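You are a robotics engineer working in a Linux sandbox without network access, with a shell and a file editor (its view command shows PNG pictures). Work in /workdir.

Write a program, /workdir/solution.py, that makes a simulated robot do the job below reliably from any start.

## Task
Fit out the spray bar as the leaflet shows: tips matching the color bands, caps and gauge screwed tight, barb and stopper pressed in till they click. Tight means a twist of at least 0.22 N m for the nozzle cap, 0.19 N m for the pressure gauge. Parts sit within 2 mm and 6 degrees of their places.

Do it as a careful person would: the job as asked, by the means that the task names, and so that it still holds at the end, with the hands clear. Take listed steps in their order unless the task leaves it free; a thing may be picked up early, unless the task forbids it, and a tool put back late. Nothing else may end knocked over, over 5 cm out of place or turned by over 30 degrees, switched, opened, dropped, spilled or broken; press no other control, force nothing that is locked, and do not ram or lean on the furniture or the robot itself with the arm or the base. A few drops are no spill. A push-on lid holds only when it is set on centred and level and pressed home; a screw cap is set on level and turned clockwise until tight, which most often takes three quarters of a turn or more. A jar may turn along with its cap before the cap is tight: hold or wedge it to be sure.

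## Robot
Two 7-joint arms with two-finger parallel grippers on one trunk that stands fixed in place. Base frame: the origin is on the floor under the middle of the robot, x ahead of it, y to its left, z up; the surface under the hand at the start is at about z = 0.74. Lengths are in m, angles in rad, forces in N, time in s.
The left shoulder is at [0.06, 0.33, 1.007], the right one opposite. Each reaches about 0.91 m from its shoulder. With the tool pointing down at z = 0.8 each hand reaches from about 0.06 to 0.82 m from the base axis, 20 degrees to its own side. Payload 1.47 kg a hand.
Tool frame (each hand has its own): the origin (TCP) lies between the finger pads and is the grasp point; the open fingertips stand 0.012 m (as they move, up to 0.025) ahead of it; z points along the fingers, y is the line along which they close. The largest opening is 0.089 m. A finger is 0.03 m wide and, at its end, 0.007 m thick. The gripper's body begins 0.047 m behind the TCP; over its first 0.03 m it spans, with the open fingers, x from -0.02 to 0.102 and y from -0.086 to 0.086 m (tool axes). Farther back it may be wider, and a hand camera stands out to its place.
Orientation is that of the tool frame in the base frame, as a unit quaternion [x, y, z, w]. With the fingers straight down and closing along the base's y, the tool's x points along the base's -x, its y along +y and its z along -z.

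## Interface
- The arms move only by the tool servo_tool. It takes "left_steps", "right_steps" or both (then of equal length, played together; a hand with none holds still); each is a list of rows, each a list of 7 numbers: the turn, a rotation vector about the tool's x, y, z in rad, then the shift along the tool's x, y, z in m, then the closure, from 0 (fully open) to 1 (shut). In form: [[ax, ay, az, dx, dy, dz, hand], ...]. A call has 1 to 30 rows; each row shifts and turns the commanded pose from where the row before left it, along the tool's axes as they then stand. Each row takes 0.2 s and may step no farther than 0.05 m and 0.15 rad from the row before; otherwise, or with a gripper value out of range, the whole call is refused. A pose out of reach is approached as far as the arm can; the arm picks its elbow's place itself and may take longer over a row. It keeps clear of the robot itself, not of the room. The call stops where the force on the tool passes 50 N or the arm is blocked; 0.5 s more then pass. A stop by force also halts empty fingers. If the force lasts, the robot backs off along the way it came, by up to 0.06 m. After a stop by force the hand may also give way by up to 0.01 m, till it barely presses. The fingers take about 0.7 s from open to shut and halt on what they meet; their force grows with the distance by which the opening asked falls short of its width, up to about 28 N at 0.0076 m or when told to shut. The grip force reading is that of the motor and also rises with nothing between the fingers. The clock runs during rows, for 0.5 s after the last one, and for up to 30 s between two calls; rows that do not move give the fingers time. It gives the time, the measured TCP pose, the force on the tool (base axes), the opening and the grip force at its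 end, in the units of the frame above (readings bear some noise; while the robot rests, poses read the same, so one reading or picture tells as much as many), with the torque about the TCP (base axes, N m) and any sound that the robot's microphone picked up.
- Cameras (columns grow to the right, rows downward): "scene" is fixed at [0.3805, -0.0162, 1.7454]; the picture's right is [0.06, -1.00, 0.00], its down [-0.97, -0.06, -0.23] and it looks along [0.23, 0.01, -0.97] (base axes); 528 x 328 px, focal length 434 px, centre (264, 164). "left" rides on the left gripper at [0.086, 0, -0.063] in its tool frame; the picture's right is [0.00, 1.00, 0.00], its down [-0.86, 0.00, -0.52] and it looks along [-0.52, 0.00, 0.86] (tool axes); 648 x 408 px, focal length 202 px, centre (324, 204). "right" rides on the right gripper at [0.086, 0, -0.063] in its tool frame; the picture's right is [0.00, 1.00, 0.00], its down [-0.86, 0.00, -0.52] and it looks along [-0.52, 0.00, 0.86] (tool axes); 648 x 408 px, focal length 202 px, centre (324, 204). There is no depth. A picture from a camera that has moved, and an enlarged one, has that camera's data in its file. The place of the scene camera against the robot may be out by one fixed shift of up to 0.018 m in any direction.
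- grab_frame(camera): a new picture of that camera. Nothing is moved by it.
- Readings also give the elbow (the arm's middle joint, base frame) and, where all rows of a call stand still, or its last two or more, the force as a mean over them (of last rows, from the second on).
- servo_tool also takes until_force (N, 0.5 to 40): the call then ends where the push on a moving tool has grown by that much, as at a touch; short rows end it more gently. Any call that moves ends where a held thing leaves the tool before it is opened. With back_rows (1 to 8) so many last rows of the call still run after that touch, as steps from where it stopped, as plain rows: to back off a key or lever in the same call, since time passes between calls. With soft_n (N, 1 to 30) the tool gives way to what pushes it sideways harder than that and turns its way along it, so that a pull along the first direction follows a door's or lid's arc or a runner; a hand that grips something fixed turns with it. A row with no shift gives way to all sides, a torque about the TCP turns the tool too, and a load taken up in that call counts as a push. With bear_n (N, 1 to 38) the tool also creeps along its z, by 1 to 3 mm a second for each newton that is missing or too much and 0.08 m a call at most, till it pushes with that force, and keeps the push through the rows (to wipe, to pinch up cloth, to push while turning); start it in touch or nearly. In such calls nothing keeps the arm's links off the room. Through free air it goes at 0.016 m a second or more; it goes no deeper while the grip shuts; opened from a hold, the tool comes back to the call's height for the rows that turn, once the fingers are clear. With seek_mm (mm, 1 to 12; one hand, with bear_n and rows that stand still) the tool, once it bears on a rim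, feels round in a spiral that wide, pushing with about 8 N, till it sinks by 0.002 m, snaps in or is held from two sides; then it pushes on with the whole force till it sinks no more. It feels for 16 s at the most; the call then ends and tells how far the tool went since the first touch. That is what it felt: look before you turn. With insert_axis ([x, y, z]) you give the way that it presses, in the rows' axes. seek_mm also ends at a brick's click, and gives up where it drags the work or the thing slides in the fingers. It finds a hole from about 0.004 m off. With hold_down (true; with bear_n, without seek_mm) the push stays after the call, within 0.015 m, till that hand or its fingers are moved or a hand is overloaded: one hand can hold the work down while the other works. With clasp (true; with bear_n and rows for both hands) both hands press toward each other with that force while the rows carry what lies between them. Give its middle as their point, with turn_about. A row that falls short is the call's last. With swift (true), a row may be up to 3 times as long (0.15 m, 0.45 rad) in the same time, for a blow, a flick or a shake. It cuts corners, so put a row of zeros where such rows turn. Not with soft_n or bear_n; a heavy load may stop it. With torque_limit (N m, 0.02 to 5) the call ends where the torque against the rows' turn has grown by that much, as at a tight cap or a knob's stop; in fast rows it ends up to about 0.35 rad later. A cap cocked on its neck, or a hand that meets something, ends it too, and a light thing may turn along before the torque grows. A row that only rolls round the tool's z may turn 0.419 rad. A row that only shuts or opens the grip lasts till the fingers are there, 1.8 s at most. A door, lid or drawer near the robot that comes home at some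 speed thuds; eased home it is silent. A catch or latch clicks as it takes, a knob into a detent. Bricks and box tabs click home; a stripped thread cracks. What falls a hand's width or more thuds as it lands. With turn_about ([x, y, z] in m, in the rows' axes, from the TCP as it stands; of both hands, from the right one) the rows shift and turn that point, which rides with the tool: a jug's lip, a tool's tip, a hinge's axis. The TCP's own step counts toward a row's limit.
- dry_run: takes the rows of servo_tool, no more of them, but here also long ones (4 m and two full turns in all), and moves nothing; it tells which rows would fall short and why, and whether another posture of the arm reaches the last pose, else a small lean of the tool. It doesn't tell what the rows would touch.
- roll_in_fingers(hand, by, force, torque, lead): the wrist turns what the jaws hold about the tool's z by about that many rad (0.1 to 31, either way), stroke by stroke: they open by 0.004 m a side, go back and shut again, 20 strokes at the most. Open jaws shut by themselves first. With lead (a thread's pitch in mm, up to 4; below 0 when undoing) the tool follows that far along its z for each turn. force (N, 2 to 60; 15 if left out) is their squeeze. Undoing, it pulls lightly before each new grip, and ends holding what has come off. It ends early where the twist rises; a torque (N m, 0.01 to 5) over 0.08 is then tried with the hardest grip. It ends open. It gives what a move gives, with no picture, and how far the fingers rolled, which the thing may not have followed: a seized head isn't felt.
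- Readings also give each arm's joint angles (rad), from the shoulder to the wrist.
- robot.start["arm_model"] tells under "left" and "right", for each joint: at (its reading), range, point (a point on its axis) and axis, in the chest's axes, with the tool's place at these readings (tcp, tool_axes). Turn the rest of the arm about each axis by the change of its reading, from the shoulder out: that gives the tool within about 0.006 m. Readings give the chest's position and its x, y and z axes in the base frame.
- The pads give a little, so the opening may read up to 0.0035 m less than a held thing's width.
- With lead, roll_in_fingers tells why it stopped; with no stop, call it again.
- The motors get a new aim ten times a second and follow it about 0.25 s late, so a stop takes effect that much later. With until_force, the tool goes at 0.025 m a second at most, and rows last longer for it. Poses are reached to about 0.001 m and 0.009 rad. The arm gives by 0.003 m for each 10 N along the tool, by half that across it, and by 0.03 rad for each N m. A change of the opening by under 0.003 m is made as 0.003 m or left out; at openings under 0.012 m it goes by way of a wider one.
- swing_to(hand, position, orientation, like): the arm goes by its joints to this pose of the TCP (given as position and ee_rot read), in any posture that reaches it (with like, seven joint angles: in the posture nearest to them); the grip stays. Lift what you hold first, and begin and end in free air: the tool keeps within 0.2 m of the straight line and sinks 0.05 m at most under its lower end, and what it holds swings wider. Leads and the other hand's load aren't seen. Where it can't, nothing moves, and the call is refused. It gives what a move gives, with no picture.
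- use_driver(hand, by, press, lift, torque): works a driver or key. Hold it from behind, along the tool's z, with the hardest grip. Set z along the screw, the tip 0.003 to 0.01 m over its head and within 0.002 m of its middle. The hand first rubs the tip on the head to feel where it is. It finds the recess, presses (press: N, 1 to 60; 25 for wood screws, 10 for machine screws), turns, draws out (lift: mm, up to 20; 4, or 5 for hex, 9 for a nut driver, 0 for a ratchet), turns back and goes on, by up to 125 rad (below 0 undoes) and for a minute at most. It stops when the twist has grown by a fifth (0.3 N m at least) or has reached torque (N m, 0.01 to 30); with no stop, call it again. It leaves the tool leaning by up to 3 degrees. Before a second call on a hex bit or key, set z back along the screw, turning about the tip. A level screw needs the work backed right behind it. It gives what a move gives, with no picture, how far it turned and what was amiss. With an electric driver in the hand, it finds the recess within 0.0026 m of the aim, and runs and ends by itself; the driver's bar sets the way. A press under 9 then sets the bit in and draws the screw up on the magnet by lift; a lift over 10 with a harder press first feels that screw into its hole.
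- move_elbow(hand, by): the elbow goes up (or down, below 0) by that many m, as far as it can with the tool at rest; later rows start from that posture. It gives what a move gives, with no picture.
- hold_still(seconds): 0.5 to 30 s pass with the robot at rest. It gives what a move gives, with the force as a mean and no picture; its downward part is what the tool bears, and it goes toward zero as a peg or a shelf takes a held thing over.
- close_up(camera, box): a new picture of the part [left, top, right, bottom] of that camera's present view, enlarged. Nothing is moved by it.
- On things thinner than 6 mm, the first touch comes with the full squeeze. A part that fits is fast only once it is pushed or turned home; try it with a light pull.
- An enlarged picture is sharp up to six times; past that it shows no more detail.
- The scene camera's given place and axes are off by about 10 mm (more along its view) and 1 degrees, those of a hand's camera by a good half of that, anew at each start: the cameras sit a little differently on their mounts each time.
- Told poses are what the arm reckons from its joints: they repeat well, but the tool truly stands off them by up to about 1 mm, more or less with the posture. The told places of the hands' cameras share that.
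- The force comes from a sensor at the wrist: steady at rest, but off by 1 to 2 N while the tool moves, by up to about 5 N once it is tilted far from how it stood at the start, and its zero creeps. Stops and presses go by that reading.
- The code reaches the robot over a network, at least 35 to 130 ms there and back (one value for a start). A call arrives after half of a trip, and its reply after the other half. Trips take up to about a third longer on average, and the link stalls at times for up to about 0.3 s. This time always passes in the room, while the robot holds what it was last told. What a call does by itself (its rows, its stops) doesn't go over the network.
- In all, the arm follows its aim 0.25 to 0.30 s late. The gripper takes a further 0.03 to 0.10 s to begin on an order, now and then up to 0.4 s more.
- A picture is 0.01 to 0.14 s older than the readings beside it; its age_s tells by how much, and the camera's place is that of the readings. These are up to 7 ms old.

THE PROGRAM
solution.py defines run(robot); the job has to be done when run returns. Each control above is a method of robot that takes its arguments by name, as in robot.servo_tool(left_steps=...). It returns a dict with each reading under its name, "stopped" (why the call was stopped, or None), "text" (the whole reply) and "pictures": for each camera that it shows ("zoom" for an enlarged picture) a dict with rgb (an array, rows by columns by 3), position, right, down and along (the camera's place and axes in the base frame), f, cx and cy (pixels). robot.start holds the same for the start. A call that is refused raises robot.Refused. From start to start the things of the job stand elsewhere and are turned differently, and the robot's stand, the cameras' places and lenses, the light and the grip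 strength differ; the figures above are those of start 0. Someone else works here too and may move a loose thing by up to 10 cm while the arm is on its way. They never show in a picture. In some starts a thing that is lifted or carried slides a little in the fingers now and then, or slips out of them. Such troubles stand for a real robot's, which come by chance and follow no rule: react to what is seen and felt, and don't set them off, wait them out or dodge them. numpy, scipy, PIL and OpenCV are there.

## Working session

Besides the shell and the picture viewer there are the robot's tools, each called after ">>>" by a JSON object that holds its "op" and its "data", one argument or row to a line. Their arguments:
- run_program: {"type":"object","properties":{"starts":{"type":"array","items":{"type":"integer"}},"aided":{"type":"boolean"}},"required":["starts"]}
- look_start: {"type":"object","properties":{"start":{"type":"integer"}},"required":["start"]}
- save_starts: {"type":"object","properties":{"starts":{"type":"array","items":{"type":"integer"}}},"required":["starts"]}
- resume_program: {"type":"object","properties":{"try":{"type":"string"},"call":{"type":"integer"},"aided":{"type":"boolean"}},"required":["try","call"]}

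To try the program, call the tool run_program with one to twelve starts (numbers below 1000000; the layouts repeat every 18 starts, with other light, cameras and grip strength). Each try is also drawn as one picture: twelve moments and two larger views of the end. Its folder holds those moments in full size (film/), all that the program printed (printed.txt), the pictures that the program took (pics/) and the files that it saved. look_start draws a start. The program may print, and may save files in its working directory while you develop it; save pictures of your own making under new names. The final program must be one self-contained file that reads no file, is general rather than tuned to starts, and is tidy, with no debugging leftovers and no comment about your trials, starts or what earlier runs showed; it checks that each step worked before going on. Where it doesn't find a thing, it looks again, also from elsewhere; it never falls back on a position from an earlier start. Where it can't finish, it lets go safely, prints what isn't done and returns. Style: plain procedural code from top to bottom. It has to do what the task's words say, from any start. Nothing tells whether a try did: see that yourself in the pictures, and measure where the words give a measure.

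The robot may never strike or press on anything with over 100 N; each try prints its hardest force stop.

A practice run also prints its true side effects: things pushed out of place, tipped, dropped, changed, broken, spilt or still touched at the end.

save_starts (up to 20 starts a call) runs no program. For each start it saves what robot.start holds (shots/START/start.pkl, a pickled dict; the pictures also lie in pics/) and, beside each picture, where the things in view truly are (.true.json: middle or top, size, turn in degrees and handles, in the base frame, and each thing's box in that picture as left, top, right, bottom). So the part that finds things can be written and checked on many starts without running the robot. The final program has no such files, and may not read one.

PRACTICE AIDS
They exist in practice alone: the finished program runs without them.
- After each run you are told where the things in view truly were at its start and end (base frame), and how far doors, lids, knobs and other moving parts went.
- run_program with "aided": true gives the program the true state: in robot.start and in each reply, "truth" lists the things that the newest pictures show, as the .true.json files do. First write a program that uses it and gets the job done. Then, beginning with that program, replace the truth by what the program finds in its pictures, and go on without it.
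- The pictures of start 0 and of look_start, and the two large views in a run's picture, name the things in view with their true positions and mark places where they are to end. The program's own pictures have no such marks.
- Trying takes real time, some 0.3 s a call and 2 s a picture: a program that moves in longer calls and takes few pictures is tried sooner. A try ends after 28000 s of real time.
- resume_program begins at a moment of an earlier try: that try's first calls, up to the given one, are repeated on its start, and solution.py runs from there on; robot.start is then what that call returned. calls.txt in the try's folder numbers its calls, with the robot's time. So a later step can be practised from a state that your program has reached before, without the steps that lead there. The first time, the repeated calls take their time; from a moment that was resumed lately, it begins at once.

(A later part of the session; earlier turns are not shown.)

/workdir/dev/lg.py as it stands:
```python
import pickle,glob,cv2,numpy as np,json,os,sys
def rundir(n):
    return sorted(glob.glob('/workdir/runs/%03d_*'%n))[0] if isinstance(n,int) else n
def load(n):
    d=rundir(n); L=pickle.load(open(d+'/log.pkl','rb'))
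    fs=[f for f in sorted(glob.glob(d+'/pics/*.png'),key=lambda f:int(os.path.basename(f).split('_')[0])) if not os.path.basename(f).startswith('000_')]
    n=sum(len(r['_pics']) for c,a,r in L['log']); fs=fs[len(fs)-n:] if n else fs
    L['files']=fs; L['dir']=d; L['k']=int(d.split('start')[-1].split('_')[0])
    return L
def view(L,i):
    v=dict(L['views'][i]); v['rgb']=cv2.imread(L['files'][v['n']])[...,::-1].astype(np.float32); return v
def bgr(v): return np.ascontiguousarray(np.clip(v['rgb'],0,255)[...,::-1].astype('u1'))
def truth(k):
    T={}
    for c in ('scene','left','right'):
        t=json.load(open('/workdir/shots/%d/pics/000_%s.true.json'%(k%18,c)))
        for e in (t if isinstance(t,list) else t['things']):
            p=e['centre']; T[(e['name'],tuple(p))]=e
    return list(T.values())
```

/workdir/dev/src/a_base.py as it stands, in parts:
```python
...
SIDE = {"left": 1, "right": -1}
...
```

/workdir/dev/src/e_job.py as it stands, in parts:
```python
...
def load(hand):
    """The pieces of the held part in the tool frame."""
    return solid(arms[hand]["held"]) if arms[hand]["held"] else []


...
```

```bash
cd /workdir && cat > dev/t20.py <<'EOF'
exec(open('/workdir/dev/vz.py').read())
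np.set_printoptions(linewidth=200,suppress=True)
L=load('runs/018_start3'); am=L['start']['arm_model']
for h in SIDE:
    m=am[h]; print(h,[ (j['range']) for j in (m['joints'] if 'joints' in m else [])] or m)
print(am['left'])
for d,calls in (('runs/018_start3',(1,9,12,26,40,45,52,57,58,66,80)),('runs/018_start2',(1,9,12,36,47,62,72,397,408,1763,1772,1792))):
    L=load(d); print(d,L['start']['left_joint angles'],L['start']['right_joint angles'])
    for i in calls:
        r=next(r for c,a,r in L['log'][i-1::-1] if 'left_position' in r); print(i,np.round(r['left_position'],2),r['left_joint angles'],np.round(r['left_elbow'],2))
for i in (15,20,24,97,107,147,932,1120,1845,1850,1870):
    r=next(r for c,a,r in L['log'][i-1::-1] if 'left_position' in r); print(i,np.round(r['right_position'],2),r['right_joint angles'],np.round(r['right_elbow'],2))
EOF
python3 dev/t20.py
```

```text
left {'at': [1.05383, -0.37856, -0.36984, 1.96297, -0.13422, 1.53484, -2.42932], 'range': [[-3.05433, 3.05433], [-2.02458, 2.05949], [-3.05433, 3.05433], [-0.05236, 3.15905], [-3.05433, 3.05433], [-1.65806, 3.10669], [-3.05433, 3.05433]], 'point': [[0.06, 0.33, 0.0], [0.06, 0.33, 0.0], [0.0065, 0.4241, 0.2723], [0.0455, 0.394, 0.2903], [0.3132, 0.1761, 0.3545], [0.3132, 0.1761, 0.3545], [0.3707, 0.1264, 0.2575]], 'axis': [[0.0, 0.0, -1.0], [0.8693, 0.4943, 0.0], [0.1827, -0.3213, -0.9292], [0.6446, 0.7528, -0.1336], [-0.7559, 0.6537, 0.0367], [0.6541, 0.7564, 0.0001], [0.0005, -0.0006, 1.0]], 'slides': [False, False, False, False, False, False, False], 'tcp': [0.3706, 0.1265, 0.1077], 'tool_axes': [[-1.0, 0.0007, 0.0005], [0.0007, 1.0, 0.0006], [-0.0005, 0.0006, -1.0]]}
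right {'at': [1.41337, -0.51086, -0.84439, 2.13733, -0.38205, 1.37445, -2.42758], 'range': [[-3.05433, 3.05433], [-2.02458, 2.05949], [-3.05433, 3.05433], [-0.05236, 3.15905], [-3.05433, 3.05433], [-1.65806, 3.10669], [-3.05433, 3.05433]], 'point': [[0.06, -0.33, 0.0], [0.06, -0.33, 0.0], [0.0375, -0.4715, 0.2556], [0.0811, -0.4476, 0.2726], [0.3643, -0.24, 0.2766], [0.3643, -0.24, 0.2766], [0.4217, -0.1901, 0.1797]], 'axis': [[0.0, 0.0, 1.0], [-0.9876, 0.1568, 0.0], [-0.0766, -0.4828, 0.8724], [-0.5537, 0.7482, 0.3655], [0.7407, 0.6431, -0.1943], [-0.6556, 0.7551, -0.0002], [0.0008, 0.0004, -1.0]], 'slides': [False, False, False, False, False, False, False], 'tcp': [0.4218, -0.19, 0.0299], 'tool_axes': [[-1.0, -0.001, -0.0008], [-0.001, 1.0, 0.0004], [0.0008, 0.0004, -1.0]]}
{'at': [1.05383, -0.37856, -0.36984, 1.96297, -0.13422, 1.53484, -2.42932], 'range': [[-3.05433, 3.05433], [-2.02458, 2.05949], [-3.05433, 3.05433], [-0.05236, 3.15905], [-3.05433, 3.05433], [-1.65806, 3.10669], [-3.05433, 3.05433]], 'point': [[0.06, 0.33, 0.0], [0.06, 0.33, 0.0], [0.0065, 0.4241, 0.2723], [0.0455, 0.394, 0.2903], [0.3132, 0.1761, 0.3545], [0.3132, 0.1761, 0.3545], [0.3707, 0.1264, 0.2575]], 'axis': [[0.0, 0.0, -1.0], [0.8693, 0.4943, 0.0], [0.1827, -0.3213, -0.9292], [0.6446, 0.7528, -0.1336], [-0.7559, 0.6537, 0.0367], [0.6541, 0.7564, 0.0001], [0.0005, -0.0006, 1.0]], 'slides': [False, False, False, False, False, False, False], 'tcp': [0.3706, 0.1265, 0.1077], 'tool_axes': [[-1.0, 0.0007, 0.0005], [0.0007, 1.0, 0.0006], [-0.0005, 0.0006, -1.0]]}
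runs/018_start3 [1.054, -0.379, -0.37, 1.963, -0.134, 1.534, -2.429] [1.414, -0.511, -0.845, 2.138, -0.382, 1.374, -2.428]
1 [0.37 0.13 1.11] [1.054, -0.379, -0.37, 1.963, -0.134, 1.534, -2.429] [0.04 0.39 1.3 ]
9 [0.55 0.42 1.02] [0.218, -0.271, -0.408, 2.358, -0.005, 0.504, -0.202] [0.03 0.36 1.3 ]
12 [0.67 0.3  1.04] [0.162, 0.276, -0.127, 1.564, 0.031, 1.063, 0.031] [0.19 0.32 1.28]
26 [0.42 0.5  1.  ] [-0.038, -0.422, -0.368, 2.379, -0.164, 0.991, 0.035] [-0.02  0.35  1.29]
40 [0.33 0.37 1.04] [0.059, -0.965, -0.154, 2.63, -0.133, 1.225, -0.014] [-0.15  0.35  1.22]
45 [ 0.43 -0.11  0.96] [0.668, 0.279, 0.3, 1.773, -0.337, 0.983, 1.121] [0.15 0.24 1.28]
52 [0.41 0.09 0.81] [2.66, -0.113, -2.021, 2.806, 0.223, -0.248, -0.321] [0.13 0.31 1.3 ]
57 [0.44 0.06 0.81] [2.697, -0.768, -1.759, 2.405, 1.401, -0.724, -1.658] [0.27 0.37 1.21]
58 [ 0.56 -0.02  0.91] [3.063, -1.189, -1.595, 1.475, 1.569, -1.227, -2.288] [0.34 0.3  1.12]
66 [0.42 0.02 0.83] [2.765, -1.094, -1.607, 2.347, 1.346, -1.084, -1.7] [0.32 0.38 1.14]
80 [0.42 0.03 0.79] [2.819, -1.004, -1.759, 2.393, 1.25, -0.956, -1.562] [0.32 0.36 1.16]
runs/018_start2 [0.681, -0.293, -0.251, 2.051, -0.073, 1.377, -2.688] [1.639, -0.778, -1.028, 2.136, -0.646, 1.499, -2.311]
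1 [0.43 0.18 1.06] [0.681, -0.293, -0.251, 2.051, -0.073, 1.377, -2.688] [0.04 0.36 1.3 ]
9 [0.55 0.42 1.02] [0.035, -0.26, -0.232, 2.367, 0.103, 0.499, -0.284] [0.03 0.34 1.3 ]
12 [0.67 0.3  1.04] [0.017, 0.278, 0.042, 1.564, -0.028, 1.061, 0.066] [0.19 0.33 1.27]
36 [0.74 0.15 0.91] [0.623, 0.789, -0.367, 1.22, -0.274, 1.012, 1.382] [0.27 0.2  1.18]
47 [0.71 0.01 0.88] [0.246, 0.668, 0.236, 1.588, -0.208, 0.384, 0.044] [0.27 0.26 1.21]
62 [0.46 0.17 0.82] [-1.304, -0.38, 1.77, 2.805, -0.173, -0.283, 0.764] [0.08 0.2  1.27]
72 [ 0.72 -0.06  0.88] [-2.295, -0.827, 2.747, 1.398, 0.574, 0.394, -0.333] [0.24 0.16 1.17]
397 [0.57 0.34 0.81] [0.351, 0.332, -0.56, 2.484, -0.808, -0.349, 0.726] [0.2  0.31 1.27]
408 [ 0.72 -0.06  0.86] [0.106, 0.909, 0.586, 1.377, -0.901, 0.45, 0.552] [0.31 0.27 1.15]
1763 [ 0.57 -0.09  0.81] [0.433, 0.628, 0.3, 1.915, -2.637, 0.55, 2.634] [0.25 0.23 1.22]
1772 [ 0.5  -0.01  0.79] [0.192, 0.965, 0.489, 1.227, 0.005, 1.478, 0.754] [0.32 0.25 1.14]
1792 [0.71 0.15 0.86] [0.028, 0.539, 0.246, 1.848, -0.232, 0.25, 0.065] [0.25 0.31 1.23]
15 [ 0.55 -0.42  1.02] [0.7, -0.382, -0.864, 2.347, -0.372, 0.534, 0.066] [ 0.03 -0.41  1.29]
20 [ 0.55 -0.42  1.02] [0.696, -0.384, -0.862, 2.349, -0.374, 0.532, 0.066] [ 0.03 -0.41  1.29]
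24 [ 0.67 -0.3   1.04] [0.62, 0.337, -0.686, 1.56, 0.248, 1.082, -0.105] [ 0.19 -0.28  1.27]
97 [0.57 0.11 0.81] [1.176, 0.702, -0.466, 1.799, 0.878, 0.258, -0.62] [ 0.17 -0.13  1.2 ]
107 [ 0.71 -0.17  0.88] [0.944, 0.646, -0.757, 1.813, 0.852, 0.412, -0.48] [ 0.21 -0.18  1.22]
147 [ 0.71 -0.24  0.88] [-0.024, 0.445, 0.162, 1.941, -0.148, 0.244, 0.065] [ 0.23 -0.33  1.25]
932 [ 0.71 -0.02  0.87] [0.644, 0.658, -0.227, 1.627, 0.182, 0.354, -0.003] [ 0.24 -0.21  1.21]
1120 [ 0.71 -0.16  0.87] [0.536, 0.513, -0.288, 1.88, 0.278, 0.246, -0.103] [ 0.23 -0.25  1.24]
1845 [ 0.68 -0.46  0.77] [0.323, 0.845, -0.328, 1.705, -1.244, 0.829, 2.361] [ 0.3  -0.27  1.16]
1850 [0.5 0.  0.8] [0.543, 0.927, 0.295, 1.171, -0.363, 1.592, -0.176] [ 0.28 -0.18  1.14]
1870 [ 0.71 -0.3   0.85] [0.176, 0.494, -0.119, 1.977, 0.143, 0.15, -0.054] [ 0.24 -0.3   1.24]
```

```bash
cd /workdir; wc -l dev/src/*; cat dev/src/a_base.py
```

```text
  380 dev/src/a_base.py
  474 dev/src/b_vision.py
  265 dev/src/c_plan.py
   68 dev/src/d_look.py
  457 dev/src/e_job.py
   41 dev/src/z_log.py
 1685 total
"""Fit out the spray bar: strainers, gaskets, tips, caps, gauge, then barb and stopper.

Every part is found and measured with the hand cameras.  The bar may stand beyond the reach of an
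upright tool, so the hands work leaning outward, camera on top, and hold the parts at that slant.
A tool pose is a place, a heading (where the camera side points) and a lean; the jaws close level.
Lengths are in metres and angles in radians, except where a name or a comment says mm.
"""
import cv2
import numpy as np
from scipy.ndimage import gaussian_filter1d, map_coordinates
from scipy.optimize import linear_sum_assignment
from scipy.spatial.transform import Rotation

MM = 0.001
DEG = np.pi / 180
UP = np.array([0.0, 0.0, 1.0])
TABLE = 0.74
TRAVEL_Z = 0.91
SIDE = {"left": 1, "right": -1}
OTHER = {"left": "right", "right": "left"}
FULL_OPEN = 0.0888
CAMERA_PLACE = np.array([0.086, 0.0, -0.063])
CAMERA_AXES = np.array([[0.0, -0.856, -0.517], [1.0, 0.0, 0.0], [0.0, -0.517, 0.856]])

arms = {}       # per hand: commanded pose, jaw closure, camera calibration
world = {}      # the robot, its last readings, and what has been seen of the table


class Trouble(Exception):
    """A step did not work out; the text says how."""


# ---------------------------------------------------------------- geometry

def unit(v):
    return v / np.linalg.norm(v, axis=-1, keepdims=True)


def level(heading):
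    return np.array([np.cos(heading), np.sin(heading), 0.0])


def wrap(angle):
    return (angle + np.pi) % (2 * np.pi) - np.pi


def across(a, b):
    """Distance between two places, seen from above."""
    return float(np.hypot(a[0] - b[0], a[1] - b[1]))


def tool_axes(heading, lean):
    x = np.cos(lean) * level(heading) + np.sin(lean) * UP
    z = np.sin(lean) * level(heading) - np.cos(lean) * UP
    return np.column_stack([x, np.cross(z, x), z])


def shoulder(hand):
    return np.array([0.06, 0.33 * SIDE[hand], 1.007])


def outward(hand, place):
    """Heading from the shoulder to a place."""
    way = place - shoulder(hand)
    return float(np.arctan2(way[1], way[0]))


def fingertip(opening):
    """How far the fingertips stand ahead of the TCP; they swing on links of 55 mm."""
    return np.sqrt(0.055 ** 2 - (opening / 2 - 0.009) ** 2) - 0.0299


# ---------------------------------------------------------------- motion

def ask(control, **arguments):
    reply = getattr(world["robot"], control)(**arguments)
    if "left_position" in reply:
        world["readings"] = reply
        world["heard"] += "".join(line for line in reply["text"].split("\n") if "sound" in line or "click" in line or "hear" in line)
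    return reply


def reading(hand, name):
    return np.array(world["readings"][hand + "_" + name])


def tool_pose(hand):
    return reading(hand, "position"), Rotation.from_quat(reading(hand, "ee_rot")).as_matrix()


def opening(hand):
    return float(reading(hand, "gripper_width"))


def take_stock(hand):
    """Take the measured pose as the one that the tool is aimed at."""
    arm = arms[hand]
    arm["place"], arm["axes"] = tool_pose(hand)
    x, y, z = arm["axes"].T
    heading = arm["aim"][1] + wrap(np.arctan2(y[0], -y[1]) - arm["aim"][1])
    arm["aim"] = arm["place"], heading, float(np.arctan2(x[2], -z[2]))


def leg(start, end, stride=0.035, turn=0.12):
    """Poses along a straight way between two poses, eased at both ends."""
    span = max(np.linalg.norm(end[0] - start[0]) / stride, np.hypot(end[1] - start[1], end[2] - start[2]) / turn)
    count = max(1, int(np.ceil(span)))
    pace = np.ones(count) if count < 2 else np.r_[0.5, np.ones(count - 1), 0.5]
    return [tuple(a + share * (b - a) for a, b in zip(start, end)) for share in np.cumsum(pace) / pace.sum()]


def aim(hand):
    return arms[hand]["aim"]


def rows_for(hand, poses):
    place, axes = arms[hand]["place"], arms[hand]["axes"]
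    rows = []
    for next_place, heading, lean in poses:
        next_axes = tool_axes(heading, lean)
        turn = Rotation.from_matrix(axes.T @ next_axes).as_rotvec()
        rows.append(np.r_[turn, axes.T @ (next_place - place), arms[hand]["closure"]].tolist())
        place, axes = next_place, next_axes
    return rows


def follow(hand, poses, free=True, **options):
    """Play the poses; returns why the robot stopped short, or None.

    Rows are steps from the robot's own aim, which is not told.  While the tool is free, each
    measured pose improves the estimate of it.
    """
    arm = arms[hand]
    for first in range(0, len(poses), 30):
        batch = poses[first:first + 30]
        reply = ask("servo_tool", **{hand + "_steps": rows_for(hand, batch)}, **options)
        place, axes = batch[-1][0], tool_axes(*batch[-1][1:])
        trust = free * min(1.0, 0.4 + len(batch) / 25)
        measured, measured_axes = tool_pose(hand)
        turn = Rotation.from_matrix(axes.T @ measured_axes).as_rotvec()
        arm.update(aim=batch[-1], place=place + trust * (measured - place),
                   axes=axes @ Rotation.from_rotvec(0.4 * free * turn).as_matrix())
        if reply["stopped"] or "bear_n" in options:
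            take_stock(hand)
        if reply["stopped"]:
            return reply["stopped"]
    return None


def off_pose(hand):
    """Whether the tool stands clearly off its aim."""
    place, axes = tool_pose(hand)
    turn = Rotation.from_matrix(axes.T @ tool_axes(*aim(hand)[1:])).magnitude()
    return np.linalg.norm(place - aim(hand)[0]) > 5 * MM or turn > 2 * DEG


def wrist_places(hand, places, axes):
    """Where the wrist's middle is for these tool poses."""
    along = axes[..., 2]
    flange = places - 0.247 * along
    back = shoulder(hand) - flange
    return flange + 0.076 * unit(back - along * (back * along).sum(-1, keepdims=True))


def stretch(hand, places, axes):
    """Distance from shoulder to wrist; the arm is straight at 0.649."""
    return np.linalg.norm(wrist_places(hand, places, axes) - shoulder(hand), axis=-1)


def within_reach(hand, pose):
    """The pose, drawn toward the shoulder as far as need be."""
    place, heading, lean = pose
    while stretch(hand, place, tool_axes(heading, lean)) > 0.638:
        place = place - 0.003 * level(outward(hand, place))
    return place, heading, lean


def unwound(hand, pose):
    """The same pose with its heading counted so that the wrist is twisted least."""
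    straight = outward(hand, pose[0])
    return pose[0], straight + wrap(pose[1] - straight), pose[2]


def raised(pose, by):
    return pose[0] + UP * by, pose[1], pose[2]


def orbit(pose, centre, by):
    """The pose turned about an upright line."""
    return centre + Rotation.from_rotvec(UP * by).apply(pose[0] - centre), pose[1] + by, pose[2]


def travel(hand, pose):
    """Go straight up and then across, above everything, to a pose or to the place over it."""
    end = unwound(hand, raised(pose, max(0, TRAVEL_Z - pose[0][2])))
    for _ in range(3):
        start = aim(hand)
        top = raised(start, max(0, TRAVEL_Z - start[0][2]))
        crossing = [within_reach(hand, step) for step in leg(top, end, 0.03, 0.1)[:-1]] + [end]
        way = leg(start, top, 0.025) + [step for a, b in zip([top] + crossing, crossing)
                                        for step in (leg(a, b) if np.linalg.norm(a[0] - b[0]) > 0.045 else [b])]
        stopped = follow(hand, way)
        if stopped:
            raise Trouble("the %s arm stopped on its way: %s" % (hand, stopped))
        if not off_pose(hand):
            return
        take_stock(hand)
    raise Trouble("the %s arm does not reach its pose" % hand)


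def creep(hand, place, force=5.0, slow=4 * MM):
    """Move straight to a place, the last bit slowly, and stop at a touch; returns whether one came."""
    start, (_, heading, lean) = arms[hand]["place"], aim(hand)
    length = np.linalg.norm(place - start) + 1e-9
    way, fast = (place - start) / length, max(0, length - slow)
    marks = np.r_[np.linspace(0, fast, int(np.ceil(fast / (5 * MM))) + 1)[1:],
                  np.linspace(fast, length, int(np.ceil((length - fast) / MM)) + 1)[1:]]
    stopped = follow(hand, [(start + way * mark, heading, lean) for mark in marks], free=force < 6, until_force=force)
    if stopped:
        reached = start + way * ((tool_pose(hand)[0] - start) @ way)
        arms[hand].update(place=reached, axes=tool_axes(heading, lean), aim=(reached, heading, lean))
    return bool(stopped)


def lower_to(hand, height, force=5.0, slow=4 * MM):
    return creep(hand, np.r_[aim(hand)[0][:2], height], force, slow)


def glide(hand, *poses, stride=0.01):
    """Move through some poses in free air."""
    stopped = follow(hand, [step for a, b in zip((aim(hand),) + poses, poses) for step in leg(a, b, stride)])
    if stopped:
        raise Trouble("the %s arm stopped on its way: %s" % (hand, stopped))


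def settle(hand, pose, within=0.4 * MM, tries=4):
    """Go to a pose close by, and nudge the tool till it reads that near it."""
    place, heading, lean = pose
    for attempt in range(tries):
        nudge = 0.25 * DEG * np.array([np.cos(2.4 * attempt), np.sin(2.4 * attempt)]) * (attempt > 0)
        glide(hand, (place, heading + nudge[0], lean + nudge[1]))
        miss = place - tool_pose(hand)[0]
        if np.hypot(*miss[:2]) < within * (1 + attempt / tries) and abs(miss[2]) < 2.5 * within:
            return


def set_jaws(hand, gap):
    """Open or shut the jaws to that gap; returns the opening reached."""
    arms[hand]["closure"] = float(np.clip(1 - gap / FULL_OPEN, 0, 1))
    ask("servo_tool", **{hand + "_steps": [[0.0] * 6 + [arms[hand]["closure"]]]})
    return opening(hand)


def park(hand):
    travel(hand, (np.array([0.42, 0.50 * SIDE[hand], 1.0]), 20 * DEG * SIDE[hand], 10 * DEG))


# ---------------------------------------------------------------- pictures

def take_view(hand, box):
    """An enlarged picture from a hand camera, with the camera's calibrated pose."""
    picture = ask("close_up", camera=hand, box=[int(round(side)) for side in box])["pictures"]["zoom"]
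    place, axes = tool_pose(hand)
    arm = arms[hand]
    return {"rgb": picture["rgb"].astype(np.float32), "f": picture["f"],
            "centre": np.array([picture["cx"], picture["cy"]]), "hand": hand,
            "eye": place + axes @ arm["eye"], "axes": axes @ arm["eye_axes"],
            "tool": (place, axes), "opening": opening(hand)}


def project(view, points):
    local = (points - view["eye"]) @ view["axes"]
    return view["centre"] + view["f"] * local[..., :2] / local[..., 2:]


def on_plane(view, pixels, height):
    """Where the sight lines through these pixels meet a level plane."""
    flat = (np.asarray(pixels, float) - view["centre"]) / view["f"]
    rays = np.concatenate([flat, np.ones_like(flat[..., :1])], -1) @ view["axes"].T
    return view["eye"] + rays * (height - view["eye"][2]) / np.minimum(rays[..., 2:], -1e-3)


def view_of(hand, point, zoom):
    """A picture enlarged around a point of the room."""
    place, axes = tool_pose(hand)
    lens = arms[hand]["lens"]
    local = ((point - place) @ axes - arms[hand]["eye"]) @ arms[hand]["eye_axes"]
    half = lens["size"] / 2 / zoom
    middle = np.clip(lens["centre"] + lens["f"] * local[:2] / local[2], half, lens["size"] - half)
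    return take_view(hand, np.r_[middle - half, middle + half])


def sample(image, pixels):
    return map_coordinates(image, [pixels[..., 1] - 0.5, pixels[..., 0] - 0.5], order=1, mode="nearest")


def in_picture(view, pixels, border):
    return ((pixels > border) & (pixels < np.array(view["rgb"].shape[1::-1]) - border)).all(-1)


def find_edges(image, pixels, normals, reach):
    """Along each normal, the offset and the steepness of the image's steepest fall."""
    offsets = np.arange(-reach - 3, reach + 3.01, 0.5)
    profiles = sample(image, pixels[:, None] + offsets[:, None] * normals[:, None])
    fall = -2 * gaussian_filter1d(profiles, 2.0, axis=1, order=1)[:, 5:-5]
    best = fall[:, 1:-1].argmax(1) + 1
    before, peak, after = (fall[np.arange(len(best)), best + k] for k in (-1, 0, 1))
    fine = np.clip(0.5 * (before - after) / np.minimum(before - 2 * peak + after, -1e-9), -1, 1)
    return offsets[5:-5][best] + 0.5 * fine, peak * ((peak >= before) & (peak >= after))


def edge_equations(view, image, points, normals, pivot, reach, least):
    """How a shift and a turn about the pivot move an outline toward the picture's edges.

    Returns one row of six factors (pixels per metre and per radian) and one miss in pixels for
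    each outline point that has an edge within reach.
    """
    pixels = project(view, points)
    misses, steepness = find_edges(image, pixels, normals, reach)
    local = (points - view["eye"]) @ view["axes"]
    pull = np.column_stack([normals, -(normals * local[:, :2]).sum(1) / local[:, 2]])
    pull = (pull * view["f"] / local[:, 2:]) @ view["axes"].T
    good = (steepness > least) & in_picture(view, pixels, 4)
    return np.column_stack([pull, np.cross(points - pivot, pull)])[good], misses[good]


def robust_step(rows, misses, prior_rows, prior_misses, scale):
    """Least squares that lets stray edges go; the prior rows come in units of their spread."""
    step = np.zeros(rows.shape[1])
    for spread in (4 * scale, 2 * scale, scale, scale, scale):
        weights = 1 / (1 + ((misses - rows @ step) / spread) ** 2)
        step = np.linalg.solve((rows.T * weights) @ rows + prior_rows.T @ prior_rows,
                               (rows.T * weights) @ misses + prior_rows.T @ prior_misses)
    return step


# ---------------------------------------------------------------- camera calibration

def finger_outline(view):
    """Points on the finger edges that a hand's camera sees, and their normals in the picture."""
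    face, tip = view["opening"] / 2, fingertip(view["opening"])
    lines = []
    for side in (-1, 1):
        lines += [((x, side * face, tip - 0.75 * MM), (1, 0, 0), (0, -side, 0))
                  for x in np.linspace(-10, 10, 14) * MM]
        lines += [((-14.7 * MM, side * face, tip - back), (0, 0, 1), (0, -side, 0))
                  for back in np.linspace(5, 32, 18) * MM]
        lines += [((14.8 * MM, side * (face + out), tip - 0.9 * MM), (0, 1, 0), (0, 0, 1))
                  for out in np.linspace(2.5, 5.2, 6) * MM]
        lines += [((15.7 * MM, side * (face + 6.8 * MM), tip - back), (0, 0, 1), (0, side, 0))
                  for back in np.linspace(5, 18, 12) * MM if face > 30 * MM]
    points, tangents, outwards = (np.array(column, float) for column in zip(*lines))
    pixels = project(view, points)
    along = project(view, points + 0.1 * MM * tangents) - pixels
    normals = unit(np.column_stack([along[:, 1], -along[:, 0]]))
    side = np.sign(((project(view, points + 0.1 * MM * outwards) - pixels) * normals).sum(1))
    return points, normals * side[:, None]


def calibrate(hand):
    """Find how the camera sits on the hand from its view of the hand's own fingers."""
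    views = []
    for gap, boxes in ((0.02, [(243, 204, 405, 306)]), (FULL_OPEN, [(170, 220, 332, 322), (316, 220, 478, 322)])):
        set_jaws(hand, gap)
        views += [take_view(hand, box) for box in boxes]
    eye, axes = CAMERA_PLACE, unit(CAMERA_AXES.T).T
    pivot = np.array([0.0, 0.0, 0.015])
    for reach in (70, 50, 30, 16, 8, 4, 3, 3):
        found = []
        for view in views:
            view = dict(view, eye=eye, axes=axes)
            darkness = -view["rgb"][..., 2] / np.percentile(view["rgb"][..., 2], 75)
            found.append(edge_equations(view, darkness, *finger_outline(view), pivot, reach, 0.06))
        rows, misses = (np.concatenate(column) for column in zip(*found))
        steady = np.diag([1 / 0.01] * 3 + [1 / (0.1 * DEG if reach > 20 else 2 * DEG)] * 3) * max(1, reach / 4)
        step = robust_step(rows, misses, steady, np.zeros(6), max(0.4, reach / 12))
        back = Rotation.from_rotvec(-step[3:]).as_matrix()
        eye, axes = pivot + back @ (eye - pivot - step[:3]), back @ axes
    arms[hand].update(eye=eye, eye_axes=axes, table=np.median(chroma(views[0]["rgb"][:80]), (0, 1)))
    return np.sum(np.abs(misses) < 1.5) > 100
```

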